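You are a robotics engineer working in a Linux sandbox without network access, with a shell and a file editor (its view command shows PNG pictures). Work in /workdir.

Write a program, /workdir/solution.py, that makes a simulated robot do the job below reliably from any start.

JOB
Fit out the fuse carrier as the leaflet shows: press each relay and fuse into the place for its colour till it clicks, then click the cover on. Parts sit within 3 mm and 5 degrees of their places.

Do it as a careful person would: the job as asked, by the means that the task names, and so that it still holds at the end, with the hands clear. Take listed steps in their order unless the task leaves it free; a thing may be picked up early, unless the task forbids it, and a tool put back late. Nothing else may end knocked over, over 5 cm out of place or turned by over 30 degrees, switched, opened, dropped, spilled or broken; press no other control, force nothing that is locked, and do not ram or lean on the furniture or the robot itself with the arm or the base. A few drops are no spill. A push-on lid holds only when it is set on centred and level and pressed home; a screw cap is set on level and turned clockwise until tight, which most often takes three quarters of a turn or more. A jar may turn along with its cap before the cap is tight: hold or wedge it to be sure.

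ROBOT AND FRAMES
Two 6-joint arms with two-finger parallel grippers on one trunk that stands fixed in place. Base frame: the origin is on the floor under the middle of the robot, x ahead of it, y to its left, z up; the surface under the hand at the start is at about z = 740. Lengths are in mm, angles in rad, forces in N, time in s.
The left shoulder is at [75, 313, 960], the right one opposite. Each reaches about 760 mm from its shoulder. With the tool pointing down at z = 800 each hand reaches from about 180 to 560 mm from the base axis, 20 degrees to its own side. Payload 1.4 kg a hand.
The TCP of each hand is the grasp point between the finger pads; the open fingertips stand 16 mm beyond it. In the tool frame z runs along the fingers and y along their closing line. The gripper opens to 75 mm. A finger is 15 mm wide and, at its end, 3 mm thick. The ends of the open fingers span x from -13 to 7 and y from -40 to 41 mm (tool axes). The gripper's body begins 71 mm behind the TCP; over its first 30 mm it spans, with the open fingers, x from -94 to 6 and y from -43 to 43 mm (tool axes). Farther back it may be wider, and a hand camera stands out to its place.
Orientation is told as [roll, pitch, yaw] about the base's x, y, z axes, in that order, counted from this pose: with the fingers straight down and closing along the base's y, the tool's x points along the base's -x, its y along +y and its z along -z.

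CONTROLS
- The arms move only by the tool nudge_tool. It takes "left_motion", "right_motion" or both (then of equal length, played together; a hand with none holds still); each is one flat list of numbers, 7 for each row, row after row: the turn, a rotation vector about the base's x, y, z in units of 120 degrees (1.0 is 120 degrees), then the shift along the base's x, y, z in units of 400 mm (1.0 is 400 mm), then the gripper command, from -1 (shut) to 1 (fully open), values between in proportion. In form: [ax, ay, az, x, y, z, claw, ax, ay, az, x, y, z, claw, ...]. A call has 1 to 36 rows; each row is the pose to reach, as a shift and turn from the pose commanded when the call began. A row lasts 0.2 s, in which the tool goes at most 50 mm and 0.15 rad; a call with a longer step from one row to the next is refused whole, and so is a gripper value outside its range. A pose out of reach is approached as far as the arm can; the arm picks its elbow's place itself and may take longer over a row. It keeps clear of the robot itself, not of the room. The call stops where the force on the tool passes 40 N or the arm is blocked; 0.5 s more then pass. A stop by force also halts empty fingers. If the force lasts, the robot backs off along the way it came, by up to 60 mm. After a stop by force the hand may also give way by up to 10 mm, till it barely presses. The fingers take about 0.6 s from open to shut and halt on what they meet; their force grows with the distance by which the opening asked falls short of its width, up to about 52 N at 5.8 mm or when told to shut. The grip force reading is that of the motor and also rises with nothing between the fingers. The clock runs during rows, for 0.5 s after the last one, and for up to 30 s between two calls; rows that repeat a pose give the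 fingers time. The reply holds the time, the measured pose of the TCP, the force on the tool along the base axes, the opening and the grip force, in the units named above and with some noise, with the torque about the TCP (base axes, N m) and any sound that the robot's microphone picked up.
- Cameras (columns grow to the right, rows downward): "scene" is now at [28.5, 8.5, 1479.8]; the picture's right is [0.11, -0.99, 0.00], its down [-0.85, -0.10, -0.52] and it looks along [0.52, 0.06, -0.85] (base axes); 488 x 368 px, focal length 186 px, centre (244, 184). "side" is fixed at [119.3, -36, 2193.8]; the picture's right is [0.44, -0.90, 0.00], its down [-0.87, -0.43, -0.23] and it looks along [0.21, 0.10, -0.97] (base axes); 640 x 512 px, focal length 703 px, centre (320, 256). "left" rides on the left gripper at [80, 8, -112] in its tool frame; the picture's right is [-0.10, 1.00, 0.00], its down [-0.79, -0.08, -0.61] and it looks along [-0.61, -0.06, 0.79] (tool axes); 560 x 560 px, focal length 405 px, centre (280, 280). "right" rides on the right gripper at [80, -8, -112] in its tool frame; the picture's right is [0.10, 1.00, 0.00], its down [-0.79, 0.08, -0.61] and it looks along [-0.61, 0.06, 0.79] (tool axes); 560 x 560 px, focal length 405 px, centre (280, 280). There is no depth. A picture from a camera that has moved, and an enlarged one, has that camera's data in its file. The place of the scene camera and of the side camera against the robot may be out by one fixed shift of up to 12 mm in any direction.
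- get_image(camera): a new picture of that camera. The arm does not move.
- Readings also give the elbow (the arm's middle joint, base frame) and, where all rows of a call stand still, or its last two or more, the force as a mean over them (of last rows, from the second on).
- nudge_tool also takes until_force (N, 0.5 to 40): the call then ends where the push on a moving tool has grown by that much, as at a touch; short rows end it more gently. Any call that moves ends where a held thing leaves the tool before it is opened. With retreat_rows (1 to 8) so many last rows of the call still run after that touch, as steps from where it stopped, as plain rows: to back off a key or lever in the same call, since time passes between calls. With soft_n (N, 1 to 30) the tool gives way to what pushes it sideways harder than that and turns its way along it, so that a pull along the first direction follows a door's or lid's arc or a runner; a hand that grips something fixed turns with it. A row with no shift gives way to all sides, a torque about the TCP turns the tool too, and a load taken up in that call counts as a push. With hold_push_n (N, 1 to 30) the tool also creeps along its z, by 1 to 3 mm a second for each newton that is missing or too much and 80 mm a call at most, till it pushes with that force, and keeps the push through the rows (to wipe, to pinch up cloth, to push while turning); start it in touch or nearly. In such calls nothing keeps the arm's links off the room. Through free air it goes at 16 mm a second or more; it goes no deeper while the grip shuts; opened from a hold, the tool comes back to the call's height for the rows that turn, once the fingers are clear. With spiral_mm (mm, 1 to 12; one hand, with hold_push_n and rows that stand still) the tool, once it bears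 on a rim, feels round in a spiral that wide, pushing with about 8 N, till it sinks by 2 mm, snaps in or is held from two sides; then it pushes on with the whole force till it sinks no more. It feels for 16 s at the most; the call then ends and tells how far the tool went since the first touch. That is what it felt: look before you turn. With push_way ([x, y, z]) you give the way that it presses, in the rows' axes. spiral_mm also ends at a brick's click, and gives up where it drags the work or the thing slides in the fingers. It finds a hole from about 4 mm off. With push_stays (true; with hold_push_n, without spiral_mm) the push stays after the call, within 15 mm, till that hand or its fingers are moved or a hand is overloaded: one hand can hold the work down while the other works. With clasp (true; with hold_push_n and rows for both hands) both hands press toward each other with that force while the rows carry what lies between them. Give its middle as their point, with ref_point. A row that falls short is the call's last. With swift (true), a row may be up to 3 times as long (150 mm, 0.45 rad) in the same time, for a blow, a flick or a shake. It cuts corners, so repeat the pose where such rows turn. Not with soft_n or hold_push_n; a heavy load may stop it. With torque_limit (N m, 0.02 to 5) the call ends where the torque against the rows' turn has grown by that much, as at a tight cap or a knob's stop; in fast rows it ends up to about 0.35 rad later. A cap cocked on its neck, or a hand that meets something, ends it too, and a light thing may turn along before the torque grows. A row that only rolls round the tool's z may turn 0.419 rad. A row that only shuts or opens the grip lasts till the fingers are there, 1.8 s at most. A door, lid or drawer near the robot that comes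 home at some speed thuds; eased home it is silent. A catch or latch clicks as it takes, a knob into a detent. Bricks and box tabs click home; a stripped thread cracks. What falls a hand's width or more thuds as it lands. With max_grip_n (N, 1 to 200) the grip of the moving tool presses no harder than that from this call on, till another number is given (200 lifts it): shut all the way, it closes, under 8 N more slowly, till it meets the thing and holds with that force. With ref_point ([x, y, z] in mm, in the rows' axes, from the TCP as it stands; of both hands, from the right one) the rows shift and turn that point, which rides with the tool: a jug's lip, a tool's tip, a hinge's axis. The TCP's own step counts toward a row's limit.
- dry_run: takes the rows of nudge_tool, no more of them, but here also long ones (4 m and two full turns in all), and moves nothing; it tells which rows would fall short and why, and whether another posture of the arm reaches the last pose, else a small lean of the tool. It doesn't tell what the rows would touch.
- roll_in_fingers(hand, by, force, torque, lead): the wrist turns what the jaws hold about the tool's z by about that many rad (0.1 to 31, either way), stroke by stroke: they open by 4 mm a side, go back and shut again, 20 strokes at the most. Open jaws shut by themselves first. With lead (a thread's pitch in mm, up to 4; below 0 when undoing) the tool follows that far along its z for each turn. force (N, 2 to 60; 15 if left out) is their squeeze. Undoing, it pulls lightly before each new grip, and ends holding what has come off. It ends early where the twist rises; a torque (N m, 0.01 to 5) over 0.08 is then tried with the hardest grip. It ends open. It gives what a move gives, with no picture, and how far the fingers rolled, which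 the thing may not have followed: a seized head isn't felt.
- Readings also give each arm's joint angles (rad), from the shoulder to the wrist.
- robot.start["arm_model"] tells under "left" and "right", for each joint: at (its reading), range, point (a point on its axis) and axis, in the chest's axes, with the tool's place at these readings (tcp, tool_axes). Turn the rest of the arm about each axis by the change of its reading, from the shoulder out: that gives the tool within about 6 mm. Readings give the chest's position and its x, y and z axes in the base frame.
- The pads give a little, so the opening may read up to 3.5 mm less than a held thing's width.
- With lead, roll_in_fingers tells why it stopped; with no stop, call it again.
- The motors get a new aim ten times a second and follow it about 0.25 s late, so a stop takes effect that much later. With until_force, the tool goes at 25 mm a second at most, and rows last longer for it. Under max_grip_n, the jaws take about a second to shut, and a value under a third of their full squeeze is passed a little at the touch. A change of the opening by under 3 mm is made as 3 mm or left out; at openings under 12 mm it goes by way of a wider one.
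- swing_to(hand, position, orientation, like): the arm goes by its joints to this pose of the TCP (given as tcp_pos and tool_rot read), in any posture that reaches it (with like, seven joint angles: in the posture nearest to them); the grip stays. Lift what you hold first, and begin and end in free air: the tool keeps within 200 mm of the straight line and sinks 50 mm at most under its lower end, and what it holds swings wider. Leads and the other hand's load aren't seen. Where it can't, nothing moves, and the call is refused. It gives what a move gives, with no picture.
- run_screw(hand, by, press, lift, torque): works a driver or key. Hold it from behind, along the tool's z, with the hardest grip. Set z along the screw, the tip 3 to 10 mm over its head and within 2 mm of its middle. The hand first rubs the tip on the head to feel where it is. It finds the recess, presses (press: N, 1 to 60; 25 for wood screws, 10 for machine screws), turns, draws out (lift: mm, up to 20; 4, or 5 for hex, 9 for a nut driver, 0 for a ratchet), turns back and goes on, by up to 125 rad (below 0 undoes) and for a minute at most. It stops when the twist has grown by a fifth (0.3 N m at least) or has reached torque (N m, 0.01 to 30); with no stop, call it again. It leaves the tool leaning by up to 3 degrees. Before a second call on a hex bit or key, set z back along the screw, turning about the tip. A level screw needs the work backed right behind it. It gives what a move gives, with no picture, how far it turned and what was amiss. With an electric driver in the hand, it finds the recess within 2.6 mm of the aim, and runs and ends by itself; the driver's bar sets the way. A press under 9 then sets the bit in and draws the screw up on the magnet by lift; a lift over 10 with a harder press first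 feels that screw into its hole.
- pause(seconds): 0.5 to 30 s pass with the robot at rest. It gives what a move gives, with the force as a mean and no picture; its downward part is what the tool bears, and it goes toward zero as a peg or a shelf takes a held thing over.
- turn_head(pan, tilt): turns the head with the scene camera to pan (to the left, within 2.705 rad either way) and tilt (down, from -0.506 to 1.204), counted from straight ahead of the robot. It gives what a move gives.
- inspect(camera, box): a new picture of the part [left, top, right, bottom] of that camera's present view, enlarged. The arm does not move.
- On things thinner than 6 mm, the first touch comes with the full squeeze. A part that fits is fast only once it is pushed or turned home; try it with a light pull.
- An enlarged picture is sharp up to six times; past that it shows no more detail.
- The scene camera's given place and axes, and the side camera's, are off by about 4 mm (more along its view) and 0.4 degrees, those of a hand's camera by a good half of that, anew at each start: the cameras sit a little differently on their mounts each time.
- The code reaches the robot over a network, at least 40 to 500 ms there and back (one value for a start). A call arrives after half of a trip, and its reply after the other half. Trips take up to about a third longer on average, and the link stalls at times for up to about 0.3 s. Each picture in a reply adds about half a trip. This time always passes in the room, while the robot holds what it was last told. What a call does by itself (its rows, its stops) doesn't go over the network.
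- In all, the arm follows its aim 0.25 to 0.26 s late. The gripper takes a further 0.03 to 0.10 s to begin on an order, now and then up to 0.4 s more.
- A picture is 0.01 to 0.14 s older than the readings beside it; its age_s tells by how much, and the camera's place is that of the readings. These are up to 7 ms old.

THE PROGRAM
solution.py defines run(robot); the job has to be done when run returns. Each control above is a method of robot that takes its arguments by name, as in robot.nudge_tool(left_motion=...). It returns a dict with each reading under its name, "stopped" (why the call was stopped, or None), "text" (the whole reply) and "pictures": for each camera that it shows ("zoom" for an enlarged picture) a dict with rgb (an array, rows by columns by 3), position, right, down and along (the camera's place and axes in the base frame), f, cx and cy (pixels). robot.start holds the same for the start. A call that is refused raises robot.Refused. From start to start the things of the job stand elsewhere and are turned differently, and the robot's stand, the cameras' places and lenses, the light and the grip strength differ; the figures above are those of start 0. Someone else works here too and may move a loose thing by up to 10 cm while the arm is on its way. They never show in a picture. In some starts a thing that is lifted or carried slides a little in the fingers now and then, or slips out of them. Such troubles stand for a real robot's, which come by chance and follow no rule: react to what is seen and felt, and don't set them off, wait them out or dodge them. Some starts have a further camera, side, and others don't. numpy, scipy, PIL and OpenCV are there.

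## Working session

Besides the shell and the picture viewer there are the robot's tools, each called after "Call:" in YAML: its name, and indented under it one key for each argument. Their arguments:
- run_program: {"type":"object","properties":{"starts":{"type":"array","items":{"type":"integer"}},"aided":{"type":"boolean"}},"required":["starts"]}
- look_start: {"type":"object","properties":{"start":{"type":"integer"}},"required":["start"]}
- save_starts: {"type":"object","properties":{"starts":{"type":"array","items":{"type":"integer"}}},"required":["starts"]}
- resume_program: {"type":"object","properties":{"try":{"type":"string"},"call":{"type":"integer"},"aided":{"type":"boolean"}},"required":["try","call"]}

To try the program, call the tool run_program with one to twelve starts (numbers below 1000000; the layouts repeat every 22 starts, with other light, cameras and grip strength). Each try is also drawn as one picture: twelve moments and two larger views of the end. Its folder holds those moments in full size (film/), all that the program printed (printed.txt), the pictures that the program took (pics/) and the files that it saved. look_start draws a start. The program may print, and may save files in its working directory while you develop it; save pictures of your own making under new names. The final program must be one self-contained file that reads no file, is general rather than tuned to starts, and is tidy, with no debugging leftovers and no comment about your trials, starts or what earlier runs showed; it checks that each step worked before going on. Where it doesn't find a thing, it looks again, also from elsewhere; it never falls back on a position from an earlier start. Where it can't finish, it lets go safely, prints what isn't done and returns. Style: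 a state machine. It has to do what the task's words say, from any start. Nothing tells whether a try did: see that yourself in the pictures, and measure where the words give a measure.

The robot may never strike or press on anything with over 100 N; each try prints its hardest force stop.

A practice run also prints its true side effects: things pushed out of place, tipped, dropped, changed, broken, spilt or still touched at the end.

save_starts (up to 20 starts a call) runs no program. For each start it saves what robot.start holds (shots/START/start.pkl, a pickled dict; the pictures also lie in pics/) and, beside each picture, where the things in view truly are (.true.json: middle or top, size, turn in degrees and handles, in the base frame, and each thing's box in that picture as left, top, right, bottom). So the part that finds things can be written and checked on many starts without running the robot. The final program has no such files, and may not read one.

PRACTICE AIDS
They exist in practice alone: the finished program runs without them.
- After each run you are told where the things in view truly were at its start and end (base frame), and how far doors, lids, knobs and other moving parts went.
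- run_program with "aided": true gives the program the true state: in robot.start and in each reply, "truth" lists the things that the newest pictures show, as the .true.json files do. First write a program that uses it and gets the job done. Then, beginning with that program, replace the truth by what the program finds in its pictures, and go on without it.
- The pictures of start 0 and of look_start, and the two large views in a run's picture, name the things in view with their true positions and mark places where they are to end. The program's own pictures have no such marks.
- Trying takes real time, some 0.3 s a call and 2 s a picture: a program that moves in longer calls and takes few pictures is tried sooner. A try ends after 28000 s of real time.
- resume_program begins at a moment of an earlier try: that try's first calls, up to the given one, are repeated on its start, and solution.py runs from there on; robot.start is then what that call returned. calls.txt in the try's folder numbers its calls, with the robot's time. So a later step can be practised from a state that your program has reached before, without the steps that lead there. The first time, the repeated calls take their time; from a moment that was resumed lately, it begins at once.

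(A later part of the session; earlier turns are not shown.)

```bash
cd /workdir && cat src/k_planner.py
```

```text
# ----------------------------------------------------------------- planning

HALF_TURNS = np.array([np.eye(4), turn(2, np.pi)])   # every part fits either way round
STANDOFF = 32.0   # how far short of its goal a hand stops to look
SIDE_GRIP = (58 * DEG, 215 * DEG)   # grips that leave a part's top free for the other hand


class Grips:
    """Ways to hold a thing, each as the tool's pose in the thing's frame."""

    def __init__(self, shape, tools):
        self.shape, self.tools = shape, tools
        self.axis = np.abs(tools[:, :3, 1]).argmax(1)   # along which the fingers close
        self.width = (shape.high - shape.low)[self.axis]
        self.angle = np.arctan2(tools[:, 2, 0], -tools[:, 2, 2])   # 0 straight from the top
        self.from_top = (self.angle > -57 * DEG) & (self.angle < 42 * DEG)
        self.from_side = (self.angle - SIDE_GRIP[0]) % (2 * np.pi) < SIDE_GRIP[1] - SIDE_GRIP[0]
        pad = corners(np.arange(-9, 7.1, 1.0), 0, np.arange(1.5, 15.6, 1.0))
        pad = pad[FINGER[0].distance(pad + EY) < 0.01]
        self.bite = (shape.body.distance(place(tools, pad)) < 0).mean(1)   # the pad's share that bears

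    @staticmethod
    def usual(shape):
        angles = np.arange(-66, 31, 6) if shape is COVER else np.arange(-180, 180, 7.5)
        depths = {FUSE: (3.2, 1.8, 0), RELAY: (1, -3), COVER: (6, 2)}[shape]
        quarter, angle, depth = grid(np.arange(4) * np.pi / 2, angles * DEG, depths)
        spot = shape.middle - vectors(z=2.5 * np.sin(angle) ** 2)
        if shape is COVER:   # a hand that has to lean far takes the handle by its near end
            spot = shape.middle - vectors(x=16 * np.cos(quarter) ** 2 * (angle < -57 * DEG))
        return Grips(shape, turn(2, quarter) @ shift(spot) @ turn(1, angle) @ POINTING_DOWN
                     @ shift(vectors(z=depth) - FINGERTIP))


GRIPS = {shape: Grips.usual(shape) for shape in (FUSE, RELAY, COVER)}
LOAD_SKIN = {shape: np.vstack([skin(piece, 30 if shape is COVER else 12) for piece in shape.pieces]) for shape in GRIPS}


def load_skin(arm):
    return place(arm.hold, LOAD_SKIN[arm.part.shape]) if arm.part else None


def backed(tool, distance=STANDOFF):
    return tool @ shift(-distance * EZ)


def raised(tool, height):
    return shift(vectors(z=height)) @ tool


def short_of(tool, shape, distance=STANDOFF):
    """Where a hand stops on its way to a grip: back along its fingers, and as far above the cover's long handle."""
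    return raised(backed(tool, distance), distance * (1 + tool[..., 2, 2]) * (shape is COVER))


def cheapest(costs, surcharge, most=400, batch=16):
    """The index with the least cost once a slow surcharge is added, and that cost; None if there is none."""
    order = np.argsort(costs)[:min(most, np.isfinite(costs).sum())]
    best = None, np.inf
    for first in range(0, len(order), batch):
        chosen = order[first:first + batch]
        if costs[chosen[0]] > best[1] - 0.02:
            break
        totals = costs[chosen] + surcharge(chosen)
        if totals.min() < best[1]:
            best = chosen[totals.argmin()], totals.min()
    return best


def crowding(room, ample=5.0):
    """A cost for little room; infinite for none."""
    return np.where(room > 0, np.maximum(1 - room / ample, 0) ** 2, np.inf)


def nearby(solids, points):
    return [solid for solid in solids if solid.distance(points).min() < 120]


def screening(arm, tools, points, screens):
    """A cost, from 0 to 1, for points that the hand's camera doesn't see at each pose of the tool."""
    return hidden_by(screens, points, place(tools, arm.mount[None, :3, 3])).mean(1) ** 2


@dataclass
class Reach:
    """A planned pose of one hand on a thing."""
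    arm: Arm
    grip: np.ndarray   # the tool's pose in the thing's frame
    opening: float
    frame: np.ndarray = None   # where the thing is to be, if not where it is now
    force: float = 0.0         # with which shut fingertips bear down to slide it


class Planner:
    """Finds grips, postures and paths that are in reach and clear of everything."""

    def __init__(self, rig, scene):
        self.rig, self.scene = rig, scene
        self.random = np.random.default_rng(0)

    def room(self, arm, joints, width, obstacles, load=None, caution=1.0):
        """The room to spare between an arm and the obstacles, for each posture."""
        frames = arm.frames_at(joints)
        hand = arm.hand.skin(width)
        margins = caution * (np.minimum(0.07 * (FINGERTIP[2] - hand[:, 2]), 10) + 0.5)
        rooms = [clearance(obstacles, place(frames[-1], hand)) - margins]
        rooms += [clearance(obstacles, place(frame, points)) - 8 for frame, points in zip(frames[2:], LINK_SKINS)]
        if load is not None:
            rooms.append(clearance(obstacles, place(frames[-1], load)) - 1)
        return np.concatenate(rooms, -1).min(-1)

    def path(self, arm, goal):
        """A joint path through free air."""
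        obstacles = self.scene.obstacles() + self.rig.other(arm).solids(loaded=True)

        def lifted(joints, height):
            tool = arm.tool_at(joints)
            inward = unit((arm.base - tool[:3, 3]) * (1, 1, 0))
            return np.clip(arm.joints_for(shift((EZ + 0.2 * inward) * height) @ tool), JOINT_LOW + 0.05, JOINT_HIGH - 0.05)

        def shortfall(stops):
            parts = [np.linspace(a, b, int(np.abs(b - a).max() / 0.05) + 2) for a, b in zip(stops, stops[1:])]
            joints = np.vstack(parts)
            room = self.room(arm, joints, arm.width, obstacles, load_skin(arm))
            way = np.r_[0, np.cumsum(length(np.diff(forward(arm.stand, joints)[:, :3, 3], axis=0)))]
            return (np.minimum(np.minimum(room[0] + 0.2 * way, room[-1] + 0.2 * (way[-1] - way)) - 4, 18) - room).max()

        ends = np.array([arm.joints, goal])
        routes = [[]] + [[lifted(end, height) for end, height in zip(ends, heights) if height]
                         for heights in ((0, 60), (60, 0), (60, 60), (130, 130))]
        routes += [[lifted(ends[0], 60 * (k % 2)), ends.mean(0) + self.random.normal((0, -0.4, 0.2, 0, 0, 0), 0.3),
                    lifted(goal, 60 * (k // 2 % 2))] for k in range(24)]
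        best = np.inf, None
        for route in routes:
            route = [np.clip(stop, JOINT_LOW + 0.02, JOINT_HIGH - 0.02) for stop in route] + [goal]
            best = min(best, (shortfall([arm.joints] + route), route), key=lambda pair: pair[0])
            if best[0] <= 0:
                break
        trace("  path", arm.name, len(best[1]), best[0])
        if best[0] > 10:
            raise Setback("no clear path")
        return best[1]

    def vantage(self, arm, point, distances, liking):
        """A posture in which the hand's camera sees a point past the fingers; `liking` rates joints and sight lines."""
        count = 1500
        yaw, pitch, roll = self.random.uniform((-2.0, -0.8, -0.7), (2.0, 0.6, 0.7), (count, 3)).T
        turned = turn(2, heading(point - arm.base) + yaw) @ turn(1, pitch) @ turn(0, roll) @ POINTING_DOWN
        sights = place(turned, unit(np.array([-0.33, 0, 0.95])))
        eyes = point - sights * self.random.uniform(*distances, (count, 1))
        joints = arm.joints_for(shift(eyes - place(turned, arm.mount[:3, 3])) @ turned)
        obstacles = self.scene.obstacles() + self.rig.other(arm).solids()
        index, _ = cheapest(0.3 * arm.awkwardness(joints) - liking(joints, sights),
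                            lambda some: crowding(self.room(arm, joints[some], arm.width, obstacles) - 24))
        return None if index is None else joints[index]

    def seatings(self, arm, grips, socket):
        """For each grip, the cost of pressing the part home with it, and the seat's pose that goes with that."""
        seats = socket.seat @ HALF_TURNS
        costs = np.full((2, len(grips.tools)), np.inf)
        obstacles = self.scene.obstacles(socket) if socket.shape is not COVER else NEAR_TRUNK + [
            solid for leaflet in self.scene.all_of(LEAFLET) for solid in leaflet.solids()]
        for seat, cost in zip(seats, costs):
            tools = self.scene.carrier @ seat @ grips.tools
            joints = arm.joints_for(tools)
            rough = (2 * arm.awkwardness(joints) + arm.awkwardness(arm.joints_for(raised(tools, 50))) + 1 - grips.bite
                     + grips.angle ** 2 + 0.3 * (grips.width > 50))
            for width in set(grips.width):
                some = np.isfinite(rough) & grips.from_top & (grips.width == width) & (joints[:, 2] > ELBOW_BEND + 0.4)
                cost[some] = rough[some] + crowding(self.room(arm, joints[some], width + 8, obstacles))
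        return costs.min(0), seats[costs.argmin(0)]

    def steps_to_go(self, socket):
        """For each arm and usual grip, about how many more holds it takes to seat the part."""
        grips = GRIPS[socket.shape]
        seatings = {arm: self.seatings(arm, grips, socket)[0] for arm in self.rig.arms}
        crosswise = {arm: np.array([costs[grips.axis != axis].min() for axis in (0, 1)])[grips.axis]
                     for arm, costs in seatings.items()}
        steps = {}
        for arm in self.rig.arms:
            taken = crosswise[self.rig.other(arm)]
            options = [0.3 * seatings[arm], np.where(np.isfinite(np.minimum(taken, crosswise[arm])), 3.0, 5.0)]
            if socket.shape is not COVER:
                options.append(np.where(grips.from_side, np.minimum(1 + 0.2 * taken, 3), np.inf)
                               + np.maximum(80 * DEG - abs(grips.angle), 0))
            if socket.shape is RELAY:
                options.append(np.where(grips.from_top, 2.5, np.inf))
            steps[arm] = np.min(options, 0)
        return steps

    def pick(self, thing, steps, frame=None, most=400):
        """The best way to pick a thing up where it lies, or at a given pose, and its cost."""
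        grips, frame = GRIPS[thing.shape], thing.frame if frame is None else frame
        obstacles = self.scene.obstacles(thing)
        ground = [obstacles.pop()] + thing.shape.solids(frame)[1:] * (thing.shape is COVER)
        tools, body = frame @ grips.tools, place(frame, thing.shape.body.corners)
        standoffs = short_of(tools, thing.shape)
        screens = nearby(obstacles, body)
        best = None, np.inf
        for arm, gap in itertools.product(self.rig.arms, (6.0, 3.0)):
            joints, before = arm.joints_for(tools), arm.joints_for(standoffs)

            def surcharge(some):
                out = 3 * screening(arm, standoffs[some], body, screens)
                for width in set(grips.width[some]):
                    same = grips.width[some] == width
                    at, off, opening = joints[some[same]], before[some[same]], width + 2 * gap
                    out[same] += (1.5 * crowding(self.room(arm, np.array([at, off]), opening, obstacles).min(0))
                                  + crowding(self.room(arm, at, opening, ground) + 0.5, 0.5))
                return out

            costs = (steps[arm] + 0.6 * (arm.awkwardness(joints) + arm.awkwardness(before)) + 0.4 * (gap < 5)
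                     + 0.2 / np.maximum(grips.bite, 1e-3) + 2 * (1 + tools[:, 2, 2]))
            costs[(grips.bite < 0.15) | (tools[:, 2, 2] > -0.38)] = np.inf
            index, cost = cheapest(np.where(costs < best[1], costs, np.inf), surcharge, most)
            if cost < best[1]:
                best = Reach(arm, grips.tools[index], grips.width[index] + 2 * gap), cost
        return best

    def put_down(self, arm, steps):
        """A free spot on the table for the held thing, from where it can be picked up best."""
        thing, grips = arm.part, GRIPS[arm.part.shape]
        shape, scene = thing.shape, self.scene
        spots = corners(np.arange(230, 700, 22), np.arange(-560, 561, 22), scene.table)
        ring = place(turn(2, np.arange(8) * np.pi / 4), 60 * EX)
        free = clearance(scene.solids(), spots + 3 * EZ, 80)
        keep = (free > min(shape.radius + 8, 65)) & scene.bare(spots) & (
            scene.bare(spots[:, None] + ring) | (clearance(scene.solids(), spots[:, None] + ring, 80) < 70)).all(1)
        if not keep.any():
            raise Setback("no free spot on the table")
        rests = np.array([rest @ half for rest in RESTS.get(shape, [np.eye(4)]) for half in HALF_TURNS])
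        rests = rests[(rests @ inverse(arm.hold))[:, 2, 2] < (0 if shape is COVER else -0.45)]
        count = 9000
        spot, rest = self.random.choice(np.flatnonzero(keep), count), self.random.choice(rests, count)
        frames = shape.resting(shift(spots[spot]) @ turn(2, self.random.uniform(0, 2 * np.pi, count)) @ rest
                               @ shift(-shape.middle), scene.table)
        tools = frames @ inverse(arm.hold)
        joints = arm.joints_for(tools)
        costs = (arm.awkwardness(joints) + arm.awkwardness(arm.joints_for(raised(tools, STANDOFF))) - free[spot] / 100
                 + length(spots[spot] - (350, 0, scene.table)) / 800 + 1.2 * (shape is FUSE) * (abs(rest[:, 2, 0]) < 0.9))
        onward = np.full(count, 9.0)
        for picker in self.rig.arms:
            square = (np.abs(np.sin(2 * grips.angle)) < 0.01) | (grips.angle < 0) & grips.from_top
            order = np.argsort(np.where(square, steps[picker] - 0.01 * grips.bite, np.inf))[:square.sum()]
            _, firsts = np.unique(grips.tools[order, :3, :3].round(2) + 0.0, axis=0, return_index=True)
            for index in order[firsts]:
                tools = frames @ grips.tools[index]
                some = np.isfinite(costs) & (tools[:, 2, 2] < -0.75) & (onward > steps[picker][index])
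                effort = steps[picker][index] + picker.awkwardness(picker.joints_for(tools[some]))
                onward[some] = np.minimum(onward[some], effort)
        solids = scene.solids()

        def surcharge(some):
            return (crowding(self.room(arm, joints[some], arm.width + 14, solids + NEAR_TRUNK), 15)
                    + crowding(self.room(arm, joints[some], arm.width, scene.obstacles()[-1:]) + 3, 1)
                    + crowding(clearance(solids, place(frames[some], LOAD_SKIN[shape])).min(1) - 8, 25))

        options = []
        while len(options) < 8 and (choice := cheapest(costs + onward, surcharge, 3000, 64))[0] is not None:
            index, cost = choice
            excess = min(self.pick(thing, steps, frames[index], 100)[1], 9) - onward[index]
            trace("  put down", cost, onward[index], excess)
            options.append((cost + excess, index))
            if excess < 1.3:
                break
            costs[length(spots[spot] - spots[spot[index]]) < 50] = np.inf
        if not options:
            raise Setback("no free spot in reach")
        return frames[min(options)[1]]

    def handover(self, giver, wanted):
        """Where the other hand can take the held part with one of the usual grips, rated by `wanted`."""
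        taker, shape = self.rig.other(giver), giver.part.shape
        grips, held = GRIPS[shape], Grips(shape, inverse(giver.hold)[None])
        giving = [solid for width in held.width[0] + np.array([0, 10]) for solid in giver.hand.solids(width, held.tools[0])]
        wanted = np.where(grips.axis != held.axis[0], wanted, np.inf)
        for index in np.flatnonzero(np.isfinite(wanted)):
            tool, opening = grips.tools[index], grips.width[index] + 12
            leaving = place(np.array([backed(held.tools[0], d) for d in (0, 20, 45)]), giver.hand.skin(held.width[0]))
            gap = min(clearance(giving, place(np.array([tool, backed(tool)]), taker.hand.skin(opening))).min(),
                      clearance(taker.hand.solids(opening, tool), leaving).min())
            wanted[index] += 2 * crowding(gap, 6)
        count = 30000
        spots = self.random.uniform((260, -260, 60), (520, 260, 200), (count, 3)) + EZ * self.scene.table
        yaw, pitch, roll = self.random.uniform((-1.4, -1.5, -np.pi), (1.4, 0.3, np.pi), (count, 3)).T
        tools = (shift(spots) @ turn(2, heading(spots - giver.base) + yaw) @ turn(1, pitch) @ turn(2, roll)
                 @ POINTING_DOWN)
        gives, frames = giver.joints_for(tools), tools @ giver.hold
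        base = (giver.awkwardness(gives) + giver.awkwardness(giver.joints_for(backed(tools, 45)))
                + (spots[:, 2] - self.scene.table) / 200
                + 1 - clearance(self.scene.tops(), spots * (1, 1, 0) + EZ * (self.scene.table + 2), 70) / 70)
        gives, frames, base = (a[np.isfinite(base)] for a in (gives, frames, base))
        obstacles = self.scene.obstacles()
        best = None, np.inf
        for index in np.argsort(wanted)[:min(6, np.isfinite(wanted).sum())]:
            tools, opening = frames @ grips.tools[index], grips.width[index] + 12
            takes = taker.joints_for(np.array([tools, backed(tools)]))

            def surcharge(some):
                apart = [min(self.room(taker, takes[:, k], opening, giver.solids(gives[k])[-len(LINKS):]).min(),
                             self.room(giver, gives[k], giver.width, taker.solids(takes[0, k])[-len(LINKS):])) for k in some]
                return crowding(np.min([self.room(taker, takes[:, some], opening, obstacles).min(0), apart,
                                        self.room(giver, gives[some], giver.width, obstacles)], 0) - 10, 15)

            costs = wanted[index] + base + taker.awkwardness(takes).sum(0)
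            choice, cost = cheapest(np.where(costs < best[1], costs, np.inf), surcharge, 200)
            if cost < best[1]:
                best = Reach(taker, grips.tools[index], opening, frames[choice]), cost
        trace("  handover", best[1], np.sort(wanted)[:3])
        return best[0]

    def touch(self, thing, frames, obstacles, points, force=0.0, suits=None):
        """How shut fingertips can be at one of these points and go along with a thing through these poses.

        `suits` tells which turns of the tool will do. Unless they bear down, the fingers begin clear of the thing.
        """
        spot, yaw, lean, roll = grid(range(len(points)), np.arange(-40, 41, 10) * DEG, np.arange(0, 73, 4) * DEG,
                                     np.arange(-105, 106, 15) * DEG)
        body = thing.solids()[0].corners
        screens = nearby(obstacles[:-1], body)
        best = None, np.inf
        for arm in self.rig.arms:
            turned = turn(2, heading(thing.middle - arm.base) + yaw) @ turn(1, -lean) @ turn(2, roll) @ POINTING_DOWN
            ends = place(turned, corners((-3, 6), (-2.5, 2.5), FINGERTIP[2]))
            bearing = np.exp(ends[..., 2:].min(1, keepdims=True) - ends[..., 2:])
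            tools = shift(points[spot] - (ends * bearing).sum(1) / bearing.sum(1)) @ turned
            joints = arm.joints_for(np.array(frames)[:, None] @ inverse(thing.frame) @ tools)
            costs = arm.awkwardness(joints).mean(0) + lean ** 2 + 0.1 * abs(roll) + 0.05 * spot

            def surcharge(some):
                room = 3 * clearance([] if force else thing.solids(), place(tools[some], arm.hand.skin(0))).min(1) - 4
                for postures in joints[:, some]:
                    clear = room > 0
                    room[clear] = np.minimum(room[clear], self.room(arm, postures[clear], 0, obstacles, caution=0.4) + 1)
                return crowding(room, 8) + screening(arm, backed(tools[some]), body, screens)

            costs = np.where((costs < best[1]) & (suits is None or suits(turned[:, :3, :3])), costs, np.inf)
            index, cost = cheapest(costs, surcharge, 800, 32)
            if cost < best[1]:
                best = Reach(arm, inverse(thing.frame) @ tools[index], 0.0, frames[-1], force), cost
        return best[0]

    def stroke(self, thing, way, far, obstacles):
        """How shut fingertips can slide a thing: by friction on its top, hooked over its far edge, or from behind."""
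        frames = shift(np.outer(np.linspace(0, far + 12, 4), way)) @ thing.frame   # the soft arm trails its aim
        solids, force = thing.solids(), 3 + 3 * WEIGHTS[thing.shape]
        line = thing.middle - np.outer(np.arange(200), way)
        edge = np.flatnonzero(solids[0].distance(line) < 0).max()
        hook = vectors(*line[edge + 7, :2], solids[0].corners[:, 2].max() - 1)
        line[:, 2] = min(solid.corners[:, 2].min() for solid in solids) + (4 if thing.shape is FUSE else 9)
        behind = line[np.flatnonzero(clearance(solids, line) < 6).max(initial=0)::7][:3]

        def pads_down(turned):   # only the pads' ends have the friction to drag with
            return (abs(turned[:, 2, :2]) < 0.52).all(1)

        def leaning_over(turned):
            return (turned[:, 2, 2] > -0.85) & (unit(turned[:, :2, 2]) @ way[:2] < -0.8)

        def facing(turned):   # the fingers' back edge is slanted and would push the thing aside
            return (way @ turned)[:, 0] > -0.4

        return (self.touch(thing, frames, obstacles, thing.top_spots(), force, pads_down)
                or self.touch(thing, frames, obstacles, hook[None], 2.0, leaning_over)
                or self.touch(thing, frames, obstacles, behind, 0.0, facing))

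    def way_out(self, thing, spots):
        """How far a thing would have to slide from each of these spots, round the others, to lie free and near."""
        cell, corner = 10.0, WORK_AREA.min(0)
        xs, ys = (np.arange(0, span, cell) for span in np.ptp(WORK_AREA[:, :2], axis=0))
        cells = corner + vectors(*np.meshgrid(xs, ys, indexing="ij"), 3)
        gaps = clearance(self.scene.solids(thing), cells, 110) - min(0.6 * thing.shape.radius, 65)
        away = np.min([length((cells - arm.base)[..., :2]) for arm in self.rig.arms], 0)
        toll = cell * (20 * np.exp(-np.maximum(gaps, 0) / 6) + np.exp((away - 680) / 30))
        to_go = np.where((gaps > 35) & (away < 540), 0, 1e4)
        for _ in range(60):
            to_go = np.minimum(to_go, grey_erosion(to_go, structure=-cell * np.hypot(*np.mgrid[-1:2, -1:2])) + toll)
        return map_coordinates(to_go, (spots - corner)[:, :2].T / cell, order=1, mode="nearest")

    def drag(self, thing, steps):
        """How to slide a thing with the fingertips to where it can be picked up, or at least nearer to there."""
        solids, obstacles = self.scene.solids(thing), self.scene.obstacles(thing)
        points = place(thing.frame, LOAD_SKIN[thing.shape])
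        tight = min(clearance(solids, points).min() - 1.5, 2)
        angle, far = grid(np.arange(24) * np.pi / 12, (20, 40, 80, 130))
        ways = vectors(np.cos(angle), np.sin(angle))
        moves = ways * far[:, None]
        gaps = clearance(solids, points + (np.linspace(0, 1, 12)[:, None, None] * moves)[..., None, :]).min(-1)
        to_go = self.way_out(thing, thing.middle + np.vstack([moves, np.zeros(3)]))
        costs = to_go[:-1] / 100 + abs(far - 40) / 200 - gaps[-1] / 40 + 3 * (gaps.min(0) < tight)
        fallback = None
        for rank, index in enumerate(k for k in np.argsort(costs) if to_go[k] < to_go[-1] + 5):
            if fallback and rank >= 14:
                break
            reach = self.stroke(thing, ways[index], far[index], obstacles)
            if reach and self.pick(thing, steps, shift(moves[index]) @ thing.frame, 60)[0]:
                return reach
            fallback = fallback or reach
        return fallback
```

```bash
cd /workdir && cat src/h_robot.py src/d_carrier.py
```

```text
# --------------------------------------------------------------- the robot

FULL_OPENING = 75.0
ROW_SHIFT, ROW_TURN, MOST_ROWS = 45.0, 0.135, 36
ROW_UNITS = np.array([400.0] * 3 + [120 * DEG] * 3)
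# Prior spread of what is calibrated: joint offsets, sag, play, the camera's seat and the arm's stand.
ARM_PRIOR = np.array([[0.02, 0.02, 0.02, 0.05, 0.06, 0.06],
                      [1e-5, 0.01, 0.01, 0.01, 0.005, 1e-5],
                      [0.002, 0.001, 0.001, 0.002, 0.003, 0.003],
                      [2.0, 2.0, 5.0, 0.004, 0.004, 0.004],
                      [4.0, 4.0, 2.0, 0.008, 0.008, 1e-5]])
# How far each joint rests short of its aim, without and with its load: always, and against the way that it went.
DROOP = np.array([[0.0, 2.3, -3.4, 0.5, 0.0, 0.0], [0.0, -4.0, 2.5, -2.8, -3.0, 0.0]]) / 1000
FRICTION = np.array([[3.3, 6.1, 3.1, 5.0, 3.6, 4.8], [0.0, 8.5, 3.3, 2.8, 8.4, 0.0]]) / 1000
WEIGHTS = {FUSE: 0.05, RELAY: 0.2, COVER: 1.5}   # N


def camera_pose(picture):
    axes = np.column_stack([picture["right"], picture["down"], picture["along"]])
    return pose(Rotation.from_matrix(axes).as_matrix(), picture["position"])


class Arm:
    """One arm's latest readings, and what calibration says about its true pose."""

    def __init__(self, name, start):
        self.name = name
        chest = pose(np.transpose(start["chest axes"]), start["chest position"])
        axis, shoulder = place(chest, start["arm_model"][name]["point"][:2])
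        self.base = np.array([axis[0], axis[1], shoulder[2]])
        self.drawn_stand = shift(self.base)
        self.errors = np.zeros_like(ARM_PRIOR)
        self.drift = np.zeros(6)   # the way that each joint last went, from -1 to 1
        self.joints = None
        self.read(start)
        self.aim = self.joints     # where the motors are told to go
        self.troubles = []         # postures in which a step has failed
        self.opening = self.width
        self.drawn_mount = inverse(forward(self.drawn_stand, self.joints)) @ camera_pose(start["pictures"][name])
        self.hand = Hand(self.drawn_mount)
        self.part = None           # what the hand holds
        self.hold = None           # and its pose in the tool frame

    def read(self, reply):
        turned = pose(Rotation.from_euler("xyz", reply[self.name + "_tool_rot"]).as_matrix())
        self.note_pose(shift(reply[self.name + "_tcp_pos"]) @ turned @ POINTING_DOWN)
        self.width, self.posture = reply[self.name + "_width"], reply[self.name + "_joint angles"]
        self.force = np.array(reply[self.name + "_contact_force"])  # DEV
        self.torque = np.array(reply[self.name + "_ft_torque"]) * 1000  # DEV

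    def note_pose(self, reading):
        joints = solve_joints(self.drawn_stand, reading)
        if self.joints is not None:
            self.drift = np.clip(self.drift + (joints - self.joints) / 0.002, -1, 1)
        self.joints = joints

    def misreading(self, joints, drift=0.0):
        return self.errors[0] + self.errors[1] * gravity_load(self.drawn_stand, joints) + self.errors[2] * drift

    def frames_at(self, joints, drift=0.0):
        return link_frames(self.stand, joints + self.misreading(joints, drift))

    def tool_at(self, joints, drift=0.0):
        return self.frames_at(joints, drift)[-1]

    def joints_for(self, tool):
        """The readings at which the tool truly has this pose."""
        joints = solve_joints(self.stand, tool)
        return joints - self.misreading(joints - self.errors[0])

    @property
    def tool(self):
        return self.tool_at(self.joints, self.drift)

    def solids(self, joints=None, loaded=False):
        """The bulk of the hand, of the arm's links and, if asked for, of what it holds."""
        frames = self.frames_at(self.joints if joints is None else joints, self.drift)
        load = self.part.shape.solids(frames[-1] @ self.hold) if loaded and self.part else []
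        return self.hand.solids(self.spread, frames[-1]) + [link.at(f) for link, f in zip(LINKS, frames[1:])] + load

    @property
    def spread(self):
        """How far apart the pads are; on a held thing the opening reads less than that."""
        if self.part is None:
            return self.width
        return (self.part.shape.high - self.part.shape.low)[np.abs(self.hold[1, :3]).argmax()]

    def lag(self, joints, way):
        """How far the joints stay short of their aims in each of these postures."""
        load = gravity_load(self.drawn_stand, joints)
        lag = DROOP[0] + DROOP[1] * load + (FRICTION[0] + FRICTION[1] * abs(load)) * way
        if self.part:
            middles = place(self.tool_at(joints) @ self.hold, self.part.shape.corners.mean(0))
            lag -= [self.strain(posture, middle, WEIGHTS[self.part.shape]) for posture, middle in zip(joints, middles)]
        return lag

    def awkwardness(self, joints):
        """A cost for postures near those that failed and near the joints' ends; infinite beyond the ends."""
        room = np.minimum(joints - JOINT_LOW, JOINT_HIGH - joints)
        cost = np.exp(-np.maximum(room, 0) / (0.1, 0.1, 0.3, 0.1, 0.1, 0.1)).sum(-1)
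        cost += sum(0.7 * np.exp(-(length(joints - trouble) / 0.4) ** 2) for trouble in self.troubles)
        return np.where(room.min(-1) > 0.015, cost, np.inf)

    def strain(self, joints, point, force):
        """How far the soft joints must be aimed past a posture to push straight down at a point."""
        return -force * jacobian(self.stand, joints + self.misreading(joints), point)[2] / STIFFNESS

    @property
    def mount(self):
        return self.drawn_mount @ from_twist(self.errors[3])

    @property
    def stand(self):
        return self.drawn_stand @ from_twist(self.errors[4])


class Rig:
    """The robot's controls, in terms of joint paths and calibrated pictures."""

    def __init__(self, robot):
        self.robot = robot
        self.arms = [Arm(name, robot.start) for name in ("left", "right")]
        self.lenses = dict(robot.start["pictures"])
        self.balance = {camera: np.ones(3) for camera in self.lenses}
        self.head_error = np.eye(4)
        self.reply = robot.start
        self.clicks = 0

    def other(self, arm):
        return self.arms[arm is self.arms[0]]

    def call(self, control, **arguments):
        try:
            reply = getattr(self.robot, control)(**arguments)
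        except self.robot.Refused as refusal:
            raise Setback(f"{control} was refused: {refusal}") from refusal
        if "left_tcp_pos" in reply:
            self.reply = reply
            for arm in self.arms:
                arm.read(reply)
        self.clicks += any(sound in reply["text"] for sound in ("click", "snap"))
        return reply

    # Pictures

    def lens(self, camera, frame=None):
        """A camera's whole field of view, as it stands or at a given pose, without a new picture."""
        picture = self.lenses[camera]
        if frame is None:
            arm = next((a for a in self.arms if a.name == camera), None)
            frame = arm.tool @ arm.mount if arm else camera_pose(picture) @ self.head_error
        return View(camera, picture["rgb"], picture["f"], np.array([picture["cx"], picture["cy"]]) - 0.5, frame)

    def picture(self, camera, box=None):
        """A new picture of a camera's view, or of a box in it, with its colour cast taken out."""
        if box is None:
            picture = self.call("get_image", camera=camera)["pictures"][camera]
        else:
            picture = self.call("inspect", camera=camera, box=[round(v) for v in box])["pictures"]["zoom"]
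        view = View(camera, np.float32(picture["rgb"] * self.balance[camera]), picture["f"],
                    np.array([picture["cx"], picture["cy"]]) - 0.5, camera_pose(picture) @ self.head_error)
        for arm in self.arms:
            if arm.name == camera:
                arm.note_pose(camera_pose(picture) @ inverse(arm.drawn_mount))
                view.frame = arm.tool @ arm.mount
        return view

    def look(self, camera, points=None):
        """A new picture, enlarged as far as still shows the given points, and exposed for the table."""
        box = None
        if points is not None:
            lens = self.lens(camera)
            pixels = np.clip(lens.pixels(points), 0, lens.size)
            size = lens.size * np.clip((np.ptp(pixels, axis=0) / lens.size).max(), 1 / 6, 1)
            corner = np.round(np.clip((pixels.min(0) + pixels.max(0) - size) / 2, 0, lens.size - np.ceil(size)))
            box = np.r_[corner, corner + size]
        view = self.picture(camera, box)
        small = cv2.resize(view.rgb, None, fx=0.2, fy=0.2, interpolation=cv2.INTER_AREA)
        table = small[likeness(small, "table") > 0.5, 1]
        if len(table) > 0.04 * small.size:
            view.rgb *= np.clip(TABLE_COLOUR[1] / np.percentile(table, 60), 0.7, 1.4)
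        trace("view", view, self)
        return view

    def panorama(self, points, zoom=5):
        """One sharp head picture of all these points, put together from enlarged ones."""
        wide = self.look("scene")
        pixels = np.clip(wide.pixels(points), 0, wide.size - 1)
        tile = wide.size // zoom
        low = np.minimum(np.floor(pixels.min(0)), wide.size - tile)
        span = np.maximum(np.ceil(pixels.max(0)) - low, tile)
        size = tuple((span * zoom).astype(int))
        whole = View("scene", None, wide.focal * zoom, (wide.centre - low + 0.5) * zoom - 0.5, wide.frame)

        def enlarged(view, image):
            factor = whole.focal / view.focal
            return cv2.warpAffine(image, np.column_stack([np.eye(2) * factor, whole.centre - view.centre * factor]), size)

        whole.rgb = enlarged(wide, wide.rgb)
        starts = [np.linspace(0, s - t, int(np.ceil((s - 2) / (t - 2)))) for s, t in zip(span, tile)]
        for corner in np.round(low + np.column_stack(grid(*starts))):
            view = self.picture("scene", np.r_[corner, corner + tile])
            inside = enlarged(view, np.ones(view.rgb.shape[:2], np.float32)) > 0.999
            sharp = enlarged(view, view.rgb)[inside]
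            whole.rgb[inside] = sharp * whole.rgb[inside].mean(0, float) / sharp.mean(0, float)
        trace("view", whole, self)
        return whole

    def balance_on_table(self, views, level, blockers):
        """Set a camera's colour balance from the table in some of its pictures."""
        spots = corners(np.arange(250, 700, 12), np.arange(-450, 450, 12), level)
        colours = np.vstack([sample(blur(view.rgb, 1.5), view.pixels(spots))[
            view.shows(view.pixels(spots)) & ~hidden_by(blockers, spots, view.eye, 12)] for view in views])
        if len(colours) > 20:
            lit = colours[colours.sum(1) >= np.percentile(colours.sum(1), 25)]
            self.balance[views[0].camera] *= TABLE_COLOUR / np.median(lit, axis=0)

    def turn_head(self, pan, tilt):
        self.call("turn_head", pan=float(pan), tilt=float(tilt))
        self.call("pause", seconds=0.5)
        self.lenses["scene"] = self.call("get_image", camera="scene")["pictures"]["scene"]

    # Motion

    def send(self, arm, aims, **options):
        """Aim the joints at each of these in turn; tells why the arm stopped, if it did."""
        rows, last = [], arm.aim
        for aim in np.clip(aims, JOINT_LOW - (0, 0, 0.08, 0.01, 0, 0.02), JOINT_HIGH + (0, 0, 0, 0.01, 0, 0.02)):
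            for count in itertools.count(1):
                stretch = np.linspace(last, aim, count + 1)
                tools = forward(arm.drawn_stand, stretch)
                steps = offset_between(tools[:-1], tools[1:])
                if length(steps[:, :3]).max() < ROW_SHIFT and length(steps[:, 3:]).max() < ROW_TURN:
                    break
            rows.extend(stretch[1:])
            last = aim
        for first in range(0, len(rows), MOST_ROWS):
            batch = np.array(rows[first:first + MOST_ROWS])
            offsets = offset_between(forward(arm.drawn_stand, arm.aim), forward(arm.drawn_stand, batch)) / ROW_UNITS
            claw = np.full(len(batch), np.clip(2 * arm.opening / FULL_OPENING - 1, -1, 1))
            motion = np.column_stack([offsets[:, 3:], offsets[:, :3], claw]).ravel().tolist()
            reply = self.call("nudge_tool", **{arm.name + "_motion": motion}, **options)
            arm.aim = batch[-1]
            if reply["stopped"] or f"{arm.name} hand out of reach" in reply["text"]:
                stopped = reply["stopped"] or "the arm can't go there"
                trace("  stopped", arm.name, stopped)
                arm.aim = arm.joints
                return stopped
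        return None

    def follow(self, arm, path, strain=0.0):
        """Go along a joint path, leading each joint by its lag."""
        path = np.atleast_2d(path)
        steps = np.diff(np.vstack([arm.joints, path]), axis=0)
        ways = list(itertools.accumulate(steps / 0.004, lambda way, step: np.clip(way + step, -1, 1), initial=0))[1:]
        return self.send(arm, path + arm.lag(path, np.array(ways)) + strain)

    def glide(self, arm, tool, pace=8.0, force=0.0):
        """Move the tool in a straight line, `pace` mm a row, bearing down with a force, and ease it to rest."""
        start = arm.tool_at(arm.joints)
        offset = offset_between(start, tool)
        span = max(length(offset[:3]), 150 * length(offset[3:]), 1.0)
        left = [0.0, 0.4]
        while left[-1] < span:
            left.append(left[-1] + min(left[-1] + 0.2, pace))
        tools = moved(start, (1 - np.array(left[-2::-1]) / span)[:, None] * offset)
        path = arm.joints_for(tools)
        strain = [arm.strain(joints, place(at, FINGERTIP), force) for joints, at in zip(path, tools)] if force else 0.0
        return self.follow(arm, path, strain)

    def push(self, arm, tool, point, force):
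        """From a touch, push straight down through a point toward a pose of the tool, and ease off again."""
        rising = np.linspace(0, 1, min(int(force / 1.5) + 2, 16))
        shares = np.r_[rising[1:], 1, 1, rising[:0:-4], 0]
        path = np.tile(arm.joints_for(tool), (len(shares), 1))
        return self.follow(arm, path, np.outer(shares, arm.strain(arm.joints, point, force)))

    def anchor(self, arm):
        """In free air, tell the arm its aim outright, so that shifts count from a known pose again."""
        tool = forward(arm.drawn_stand, arm.aim)
        turned = Rotation.from_matrix((tool @ inverse(POINTING_DOWN))[:3, :3])
        with contextlib.suppress(Setback):
            self.call("swing_to", hand=arm.name, position=tool[:3, 3].tolist(),
                      orientation=turned.as_euler("xyz").tolist(), like=list(arm.posture))

    def set_opening(self, arm, opening, **options):
        arm.opening = opening
        return self.send(arm, [arm.aim], **options)
# ------------------------------------------------------------- the carrier
# Its frame lies in the middle of its top, x from F1 to F8 and y toward the relays.

CARRIER_HEIGHT = 40.0
CARRIER_HALF = np.array([125.0, 58.5])
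RELAY_PITCH, FUSE_PITCH = 56.0, 28.0
RELAY_PLACES = vectors(RELAY_PITCH * (np.arange(4) - 1.5), 26.5)
FUSE_PLACES = vectors(FUSE_PITCH * (np.arange(8) - 3.5), -26.5)


def printed_strokes():
    """The straight white strokes on the carrier: x0, y0, x1, y1 and width."""
    def outline(x, y):
        return [(-x, -y, x, -y, 0.8), (-x, y, x, y, 0.8), (-x, -y, -x, y, 0.8), (x, -y, x, y, 0.8)]

    letter_k = [(-6.15, 16.6, -6.15, 25.2, 1.8)]
    letter_f = [(-5.74, -28.5, -5.74, -20.0, 1.8), (-4.7, -20.2, -0.3, -20.2, 1.4), (-4.7, -24.2, -0.5, -24.2, 1.4)]
    marks = [(RELAY_PLACES, outline(15.8, 12.8) + letter_k), (FUSE_PLACES, outline(5.33, 15.35) + letter_f)]
    return np.vstack([np.array(strokes) + (x, y, x, y, 0) for places, strokes in marks for x, y, _ in places])


def print_samples():
    """Points along the strokes, with each stroke's direction and width."""
    rows = []
    for x0, y0, x1, y1, width in printed_strokes():
        start, run = vectors(x0, y0), vectors(x1 - x0, y1 - y0)
        count = max(1, int(length(run) / 2.5))
        rows += [np.r_[start + run * (i + 0.5) / count, unit(run), width] for i in range(count)]
    rows = np.array(rows)
    return rows[:, :3], rows[:, 3:6], rows[:, 6]


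def print_template():
    """The carrier's top at one pixel to the mm."""
    image = np.zeros((112 * 4, 244 * 4), np.float32)
    for x0, y0, x1, y1, width in np.round((printed_strokes() + (122, 56, 122, 56, 0)) * 4).astype(int):
        cv2.line(image, (x0, y0), (x1, y1), 1, width)
    return blur(cv2.resize(image, (244, 112), interpolation=cv2.INTER_AREA), 1.3)


PRINT_POINTS, PRINT_DIRECTIONS, PRINT_WIDTHS = print_samples()
PRINT_TEMPLATE = print_template()


def match_carrier(view, frame, reach):
    """Slide the print over the picture, up to `reach` mm from a guess; gives a better guess."""
    half = np.array([122, 56]) + reach
    x, y = np.meshgrid(*(np.arange(-h, h, 0.5) + 0.25 for h in half))
    pixels = view.pixels(place(frame, vectors(x, y)))
    white = np.log(sample(view.rgb.min(-1).astype(np.float32), pixels) + 20)
    ridges = np.minimum(white - cv2.morphologyEx(white, cv2.MORPH_OPEN, np.ones((9, 9))), 0.45)
    seen = view.shows(pixels)
    layers = np.dstack([ridges * seen, seen]).astype(np.float32)
    layers = blur(cv2.resize(layers, tuple(2 * half), interpolation=cv2.INTER_AREA), 1)
    template = PRINT_TEMPLATE - PRINT_TEMPLATE.mean()
    steps = np.arange(-(reach // 10), reach // 10 + 1)
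    best = (-np.inf, None, None)
    for yaw, scale in itertools.product(2 * DEG * steps, 1 + 0.015 * steps[steps % 2 == 0]):
        linear = turn(2, yaw)[:2, :2] * scale
        warp = np.column_stack([linear, half - 0.5 - linear @ (half - 0.5)])
        ridges, shown = cv2.split(cv2.warpAffine(
            layers, warp, tuple(2 * half), flags=cv2.INTER_LINEAR | cv2.WARP_INVERSE_MAP))
        agreement, energy, expected = (
            cv2.matchTemplate(a, b, cv2.TM_CCORR)
            for a, b in ((ridges, template), (ridges ** 2, np.ones_like(template)), (shown, template ** 2)))
        _, top, _, corner = cv2.minMaxLoc(agreement / np.sqrt((energy + 5) * (expected + 20)))
        if top > best[0]:
            best = (top, linear, linear @ (np.array(corner) - reach))
    points = PRINT_POINTS[::5]
    found = view.pixels(place(frame, vectors(*(points[:, :2] @ best[1].T + best[2]).T)))

    def errors(twist):
        return np.r_[(view.pixels(place(frame @ from_twist(twist), points)) - found).ravel(), twist[3:5] * 150]

    return frame @ from_twist(least_squares(errors, np.zeros(6)).x)


def find_print(view, frame, reach):
    """Which of the print's points show within `reach` mm to either side of where they should be, and how far off."""
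    steps = np.arange(-reach - 2, reach + 2.01, 0.1)
    sideways = np.cross(PRINT_DIRECTIONS, EZ)
    pixels = view.pixels(place(frame, PRINT_POINTS[:, None] + steps[:, None] * sideways[:, None]))
    profile = cv2.GaussianBlur(sample(view.rgb.min(-1).astype(np.float32), pixels), (21, 1), 3.5)
    flanks = np.where(PRINT_WIDTHS[:, None] > 1, np.maximum(profile[:, 2:-38], profile[:, 38:-2]),
                      np.maximum(profile[:, 8:-32], profile[:, 32:-8]))
    ridge = profile[:, 20:-20] - flanks
    peak, rows = ridge.argmax(1), np.arange(len(ridge))
    height = ridge[rows, peak]
    good = view.shows(pixels).all(1) & (height > 8) & (peak > 0) & (peak < ridge.shape[1] - 1)
    window = np.arange(-15, 16)
    crest = profile[rows[:, None], peak[:, None] + 20 + window] - (profile[rows, peak + 20] - 0.6 * height)[:, None]
    crest = np.maximum(crest, 1e-6)
    return good, steps[peak + 20] + 0.1 * (crest @ window) / crest.sum(1)


def match_print(view, frame, reach, hidden):
    good, offsets = find_print(view, frame, reach)
    good &= ~hidden
    found, normals = across(view, place(frame, PRINT_POINTS + offsets[:, None] * sideways),
                            PRINT_DIRECTIONS @ frame[:3, :3].T)
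    return Matches(view, PRINT_POINTS[good], found[good], normals[good], np.ones(good.sum()))


def fit_carrier(view, frame, spread, blockers=(), rough=False):
    """The carrier's exact pose from its print, or None where the print doesn't bear it out."""
    def support(candidate):
        return (np.abs(match_print(view, candidate, 1, hidden).misses(candidate)) < 0.3).sum()

    expected = frame
    hidden = hidden_by(blockers, place(frame, PRINT_POINTS), view.eye)
    for reach in (4, 4, 3, 2, 1.5, 1):
        matches = match_print(view, frame, reach, hidden)
        if len(matches.points) < 25:
            return None
        frame = fit_pose(frame, [matches], 0.35 * reach, expected, spread)
    visible = (view.shows(view.pixels(place(frame, PRINT_POINTS))) & ~hidden).sum()
    trace("  carrier", view.camera, support(frame), visible, offset_between(expected, frame) / [1, 1, 1, DEG, DEG, DEG])
    if support(frame) < max(25, (0.4 if rough else 0.35) * visible):
        return None
    if rough:   # the print repeats, so a fit from a rough guess may be a whole relay's place out
        rivals = [frame @ shift(EX * way * RELAY_PITCH) for way in (-1, 1)]
        rival = max((fit_pose(r, [match_print(view, r, 1.5, hidden)], 0.5, r, spread) for r in rivals), key=support)
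        frame = rival if support(rival) > 1.1 * support(frame) else frame
    return frame


def carrier_guesses(view, table):
    """Poses of the places that are dark and full of fine white print, best first."""
    x, y = np.meshgrid(np.arange(200, 900, 2.0), np.arange(-640, 640, 2.0))
    pixels = view.pixels(vectors(x, y, table + CARRIER_HEIGHT))
    grey = np.log(sample(view.rgb.max(-1).astype(np.float32), pixels) + 20)
    ground = cv2.morphologyEx(grey, cv2.MORPH_OPEN, np.ones((5, 5)))
    seen = view.shows(pixels)
    dark = np.clip((np.median(grey[seen]) - ground) / 0.25 - 1, 0, 1) * seen
    printed = (dark * np.minimum(blur((grey - ground) * dark, 5), 0.06))[::2, ::2]
    x, y = x[::2, ::2], y[::2, ::2]
    offsets = vectors(*np.meshgrid(np.arange(-140, 141, 4.0), np.arange(-140, 141, 4.0)))
    yaws = np.arange(-180, 0, 3) * DEG
    tops = [(abs(place(turn(2, -yaw), offsets)[..., :2]) < CARRIER_HALF).all(-1) for yaw in yaws]
    scores = np.array([cv2.filter2D(printed, -1, top / top.sum(), borderType=cv2.BORDER_CONSTANT) for top in tops])
    for _ in range(4):
        k, row, column = np.unravel_index(scores.argmax(), scores.shape)
        yield shift((x[row, column], y[row, column], table + CARRIER_HEIGHT)) @ turn(2, yaws[k])
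        scores[:, np.hypot(x - x[row, column], y - y[row, column]) < 60] = -np.inf
```

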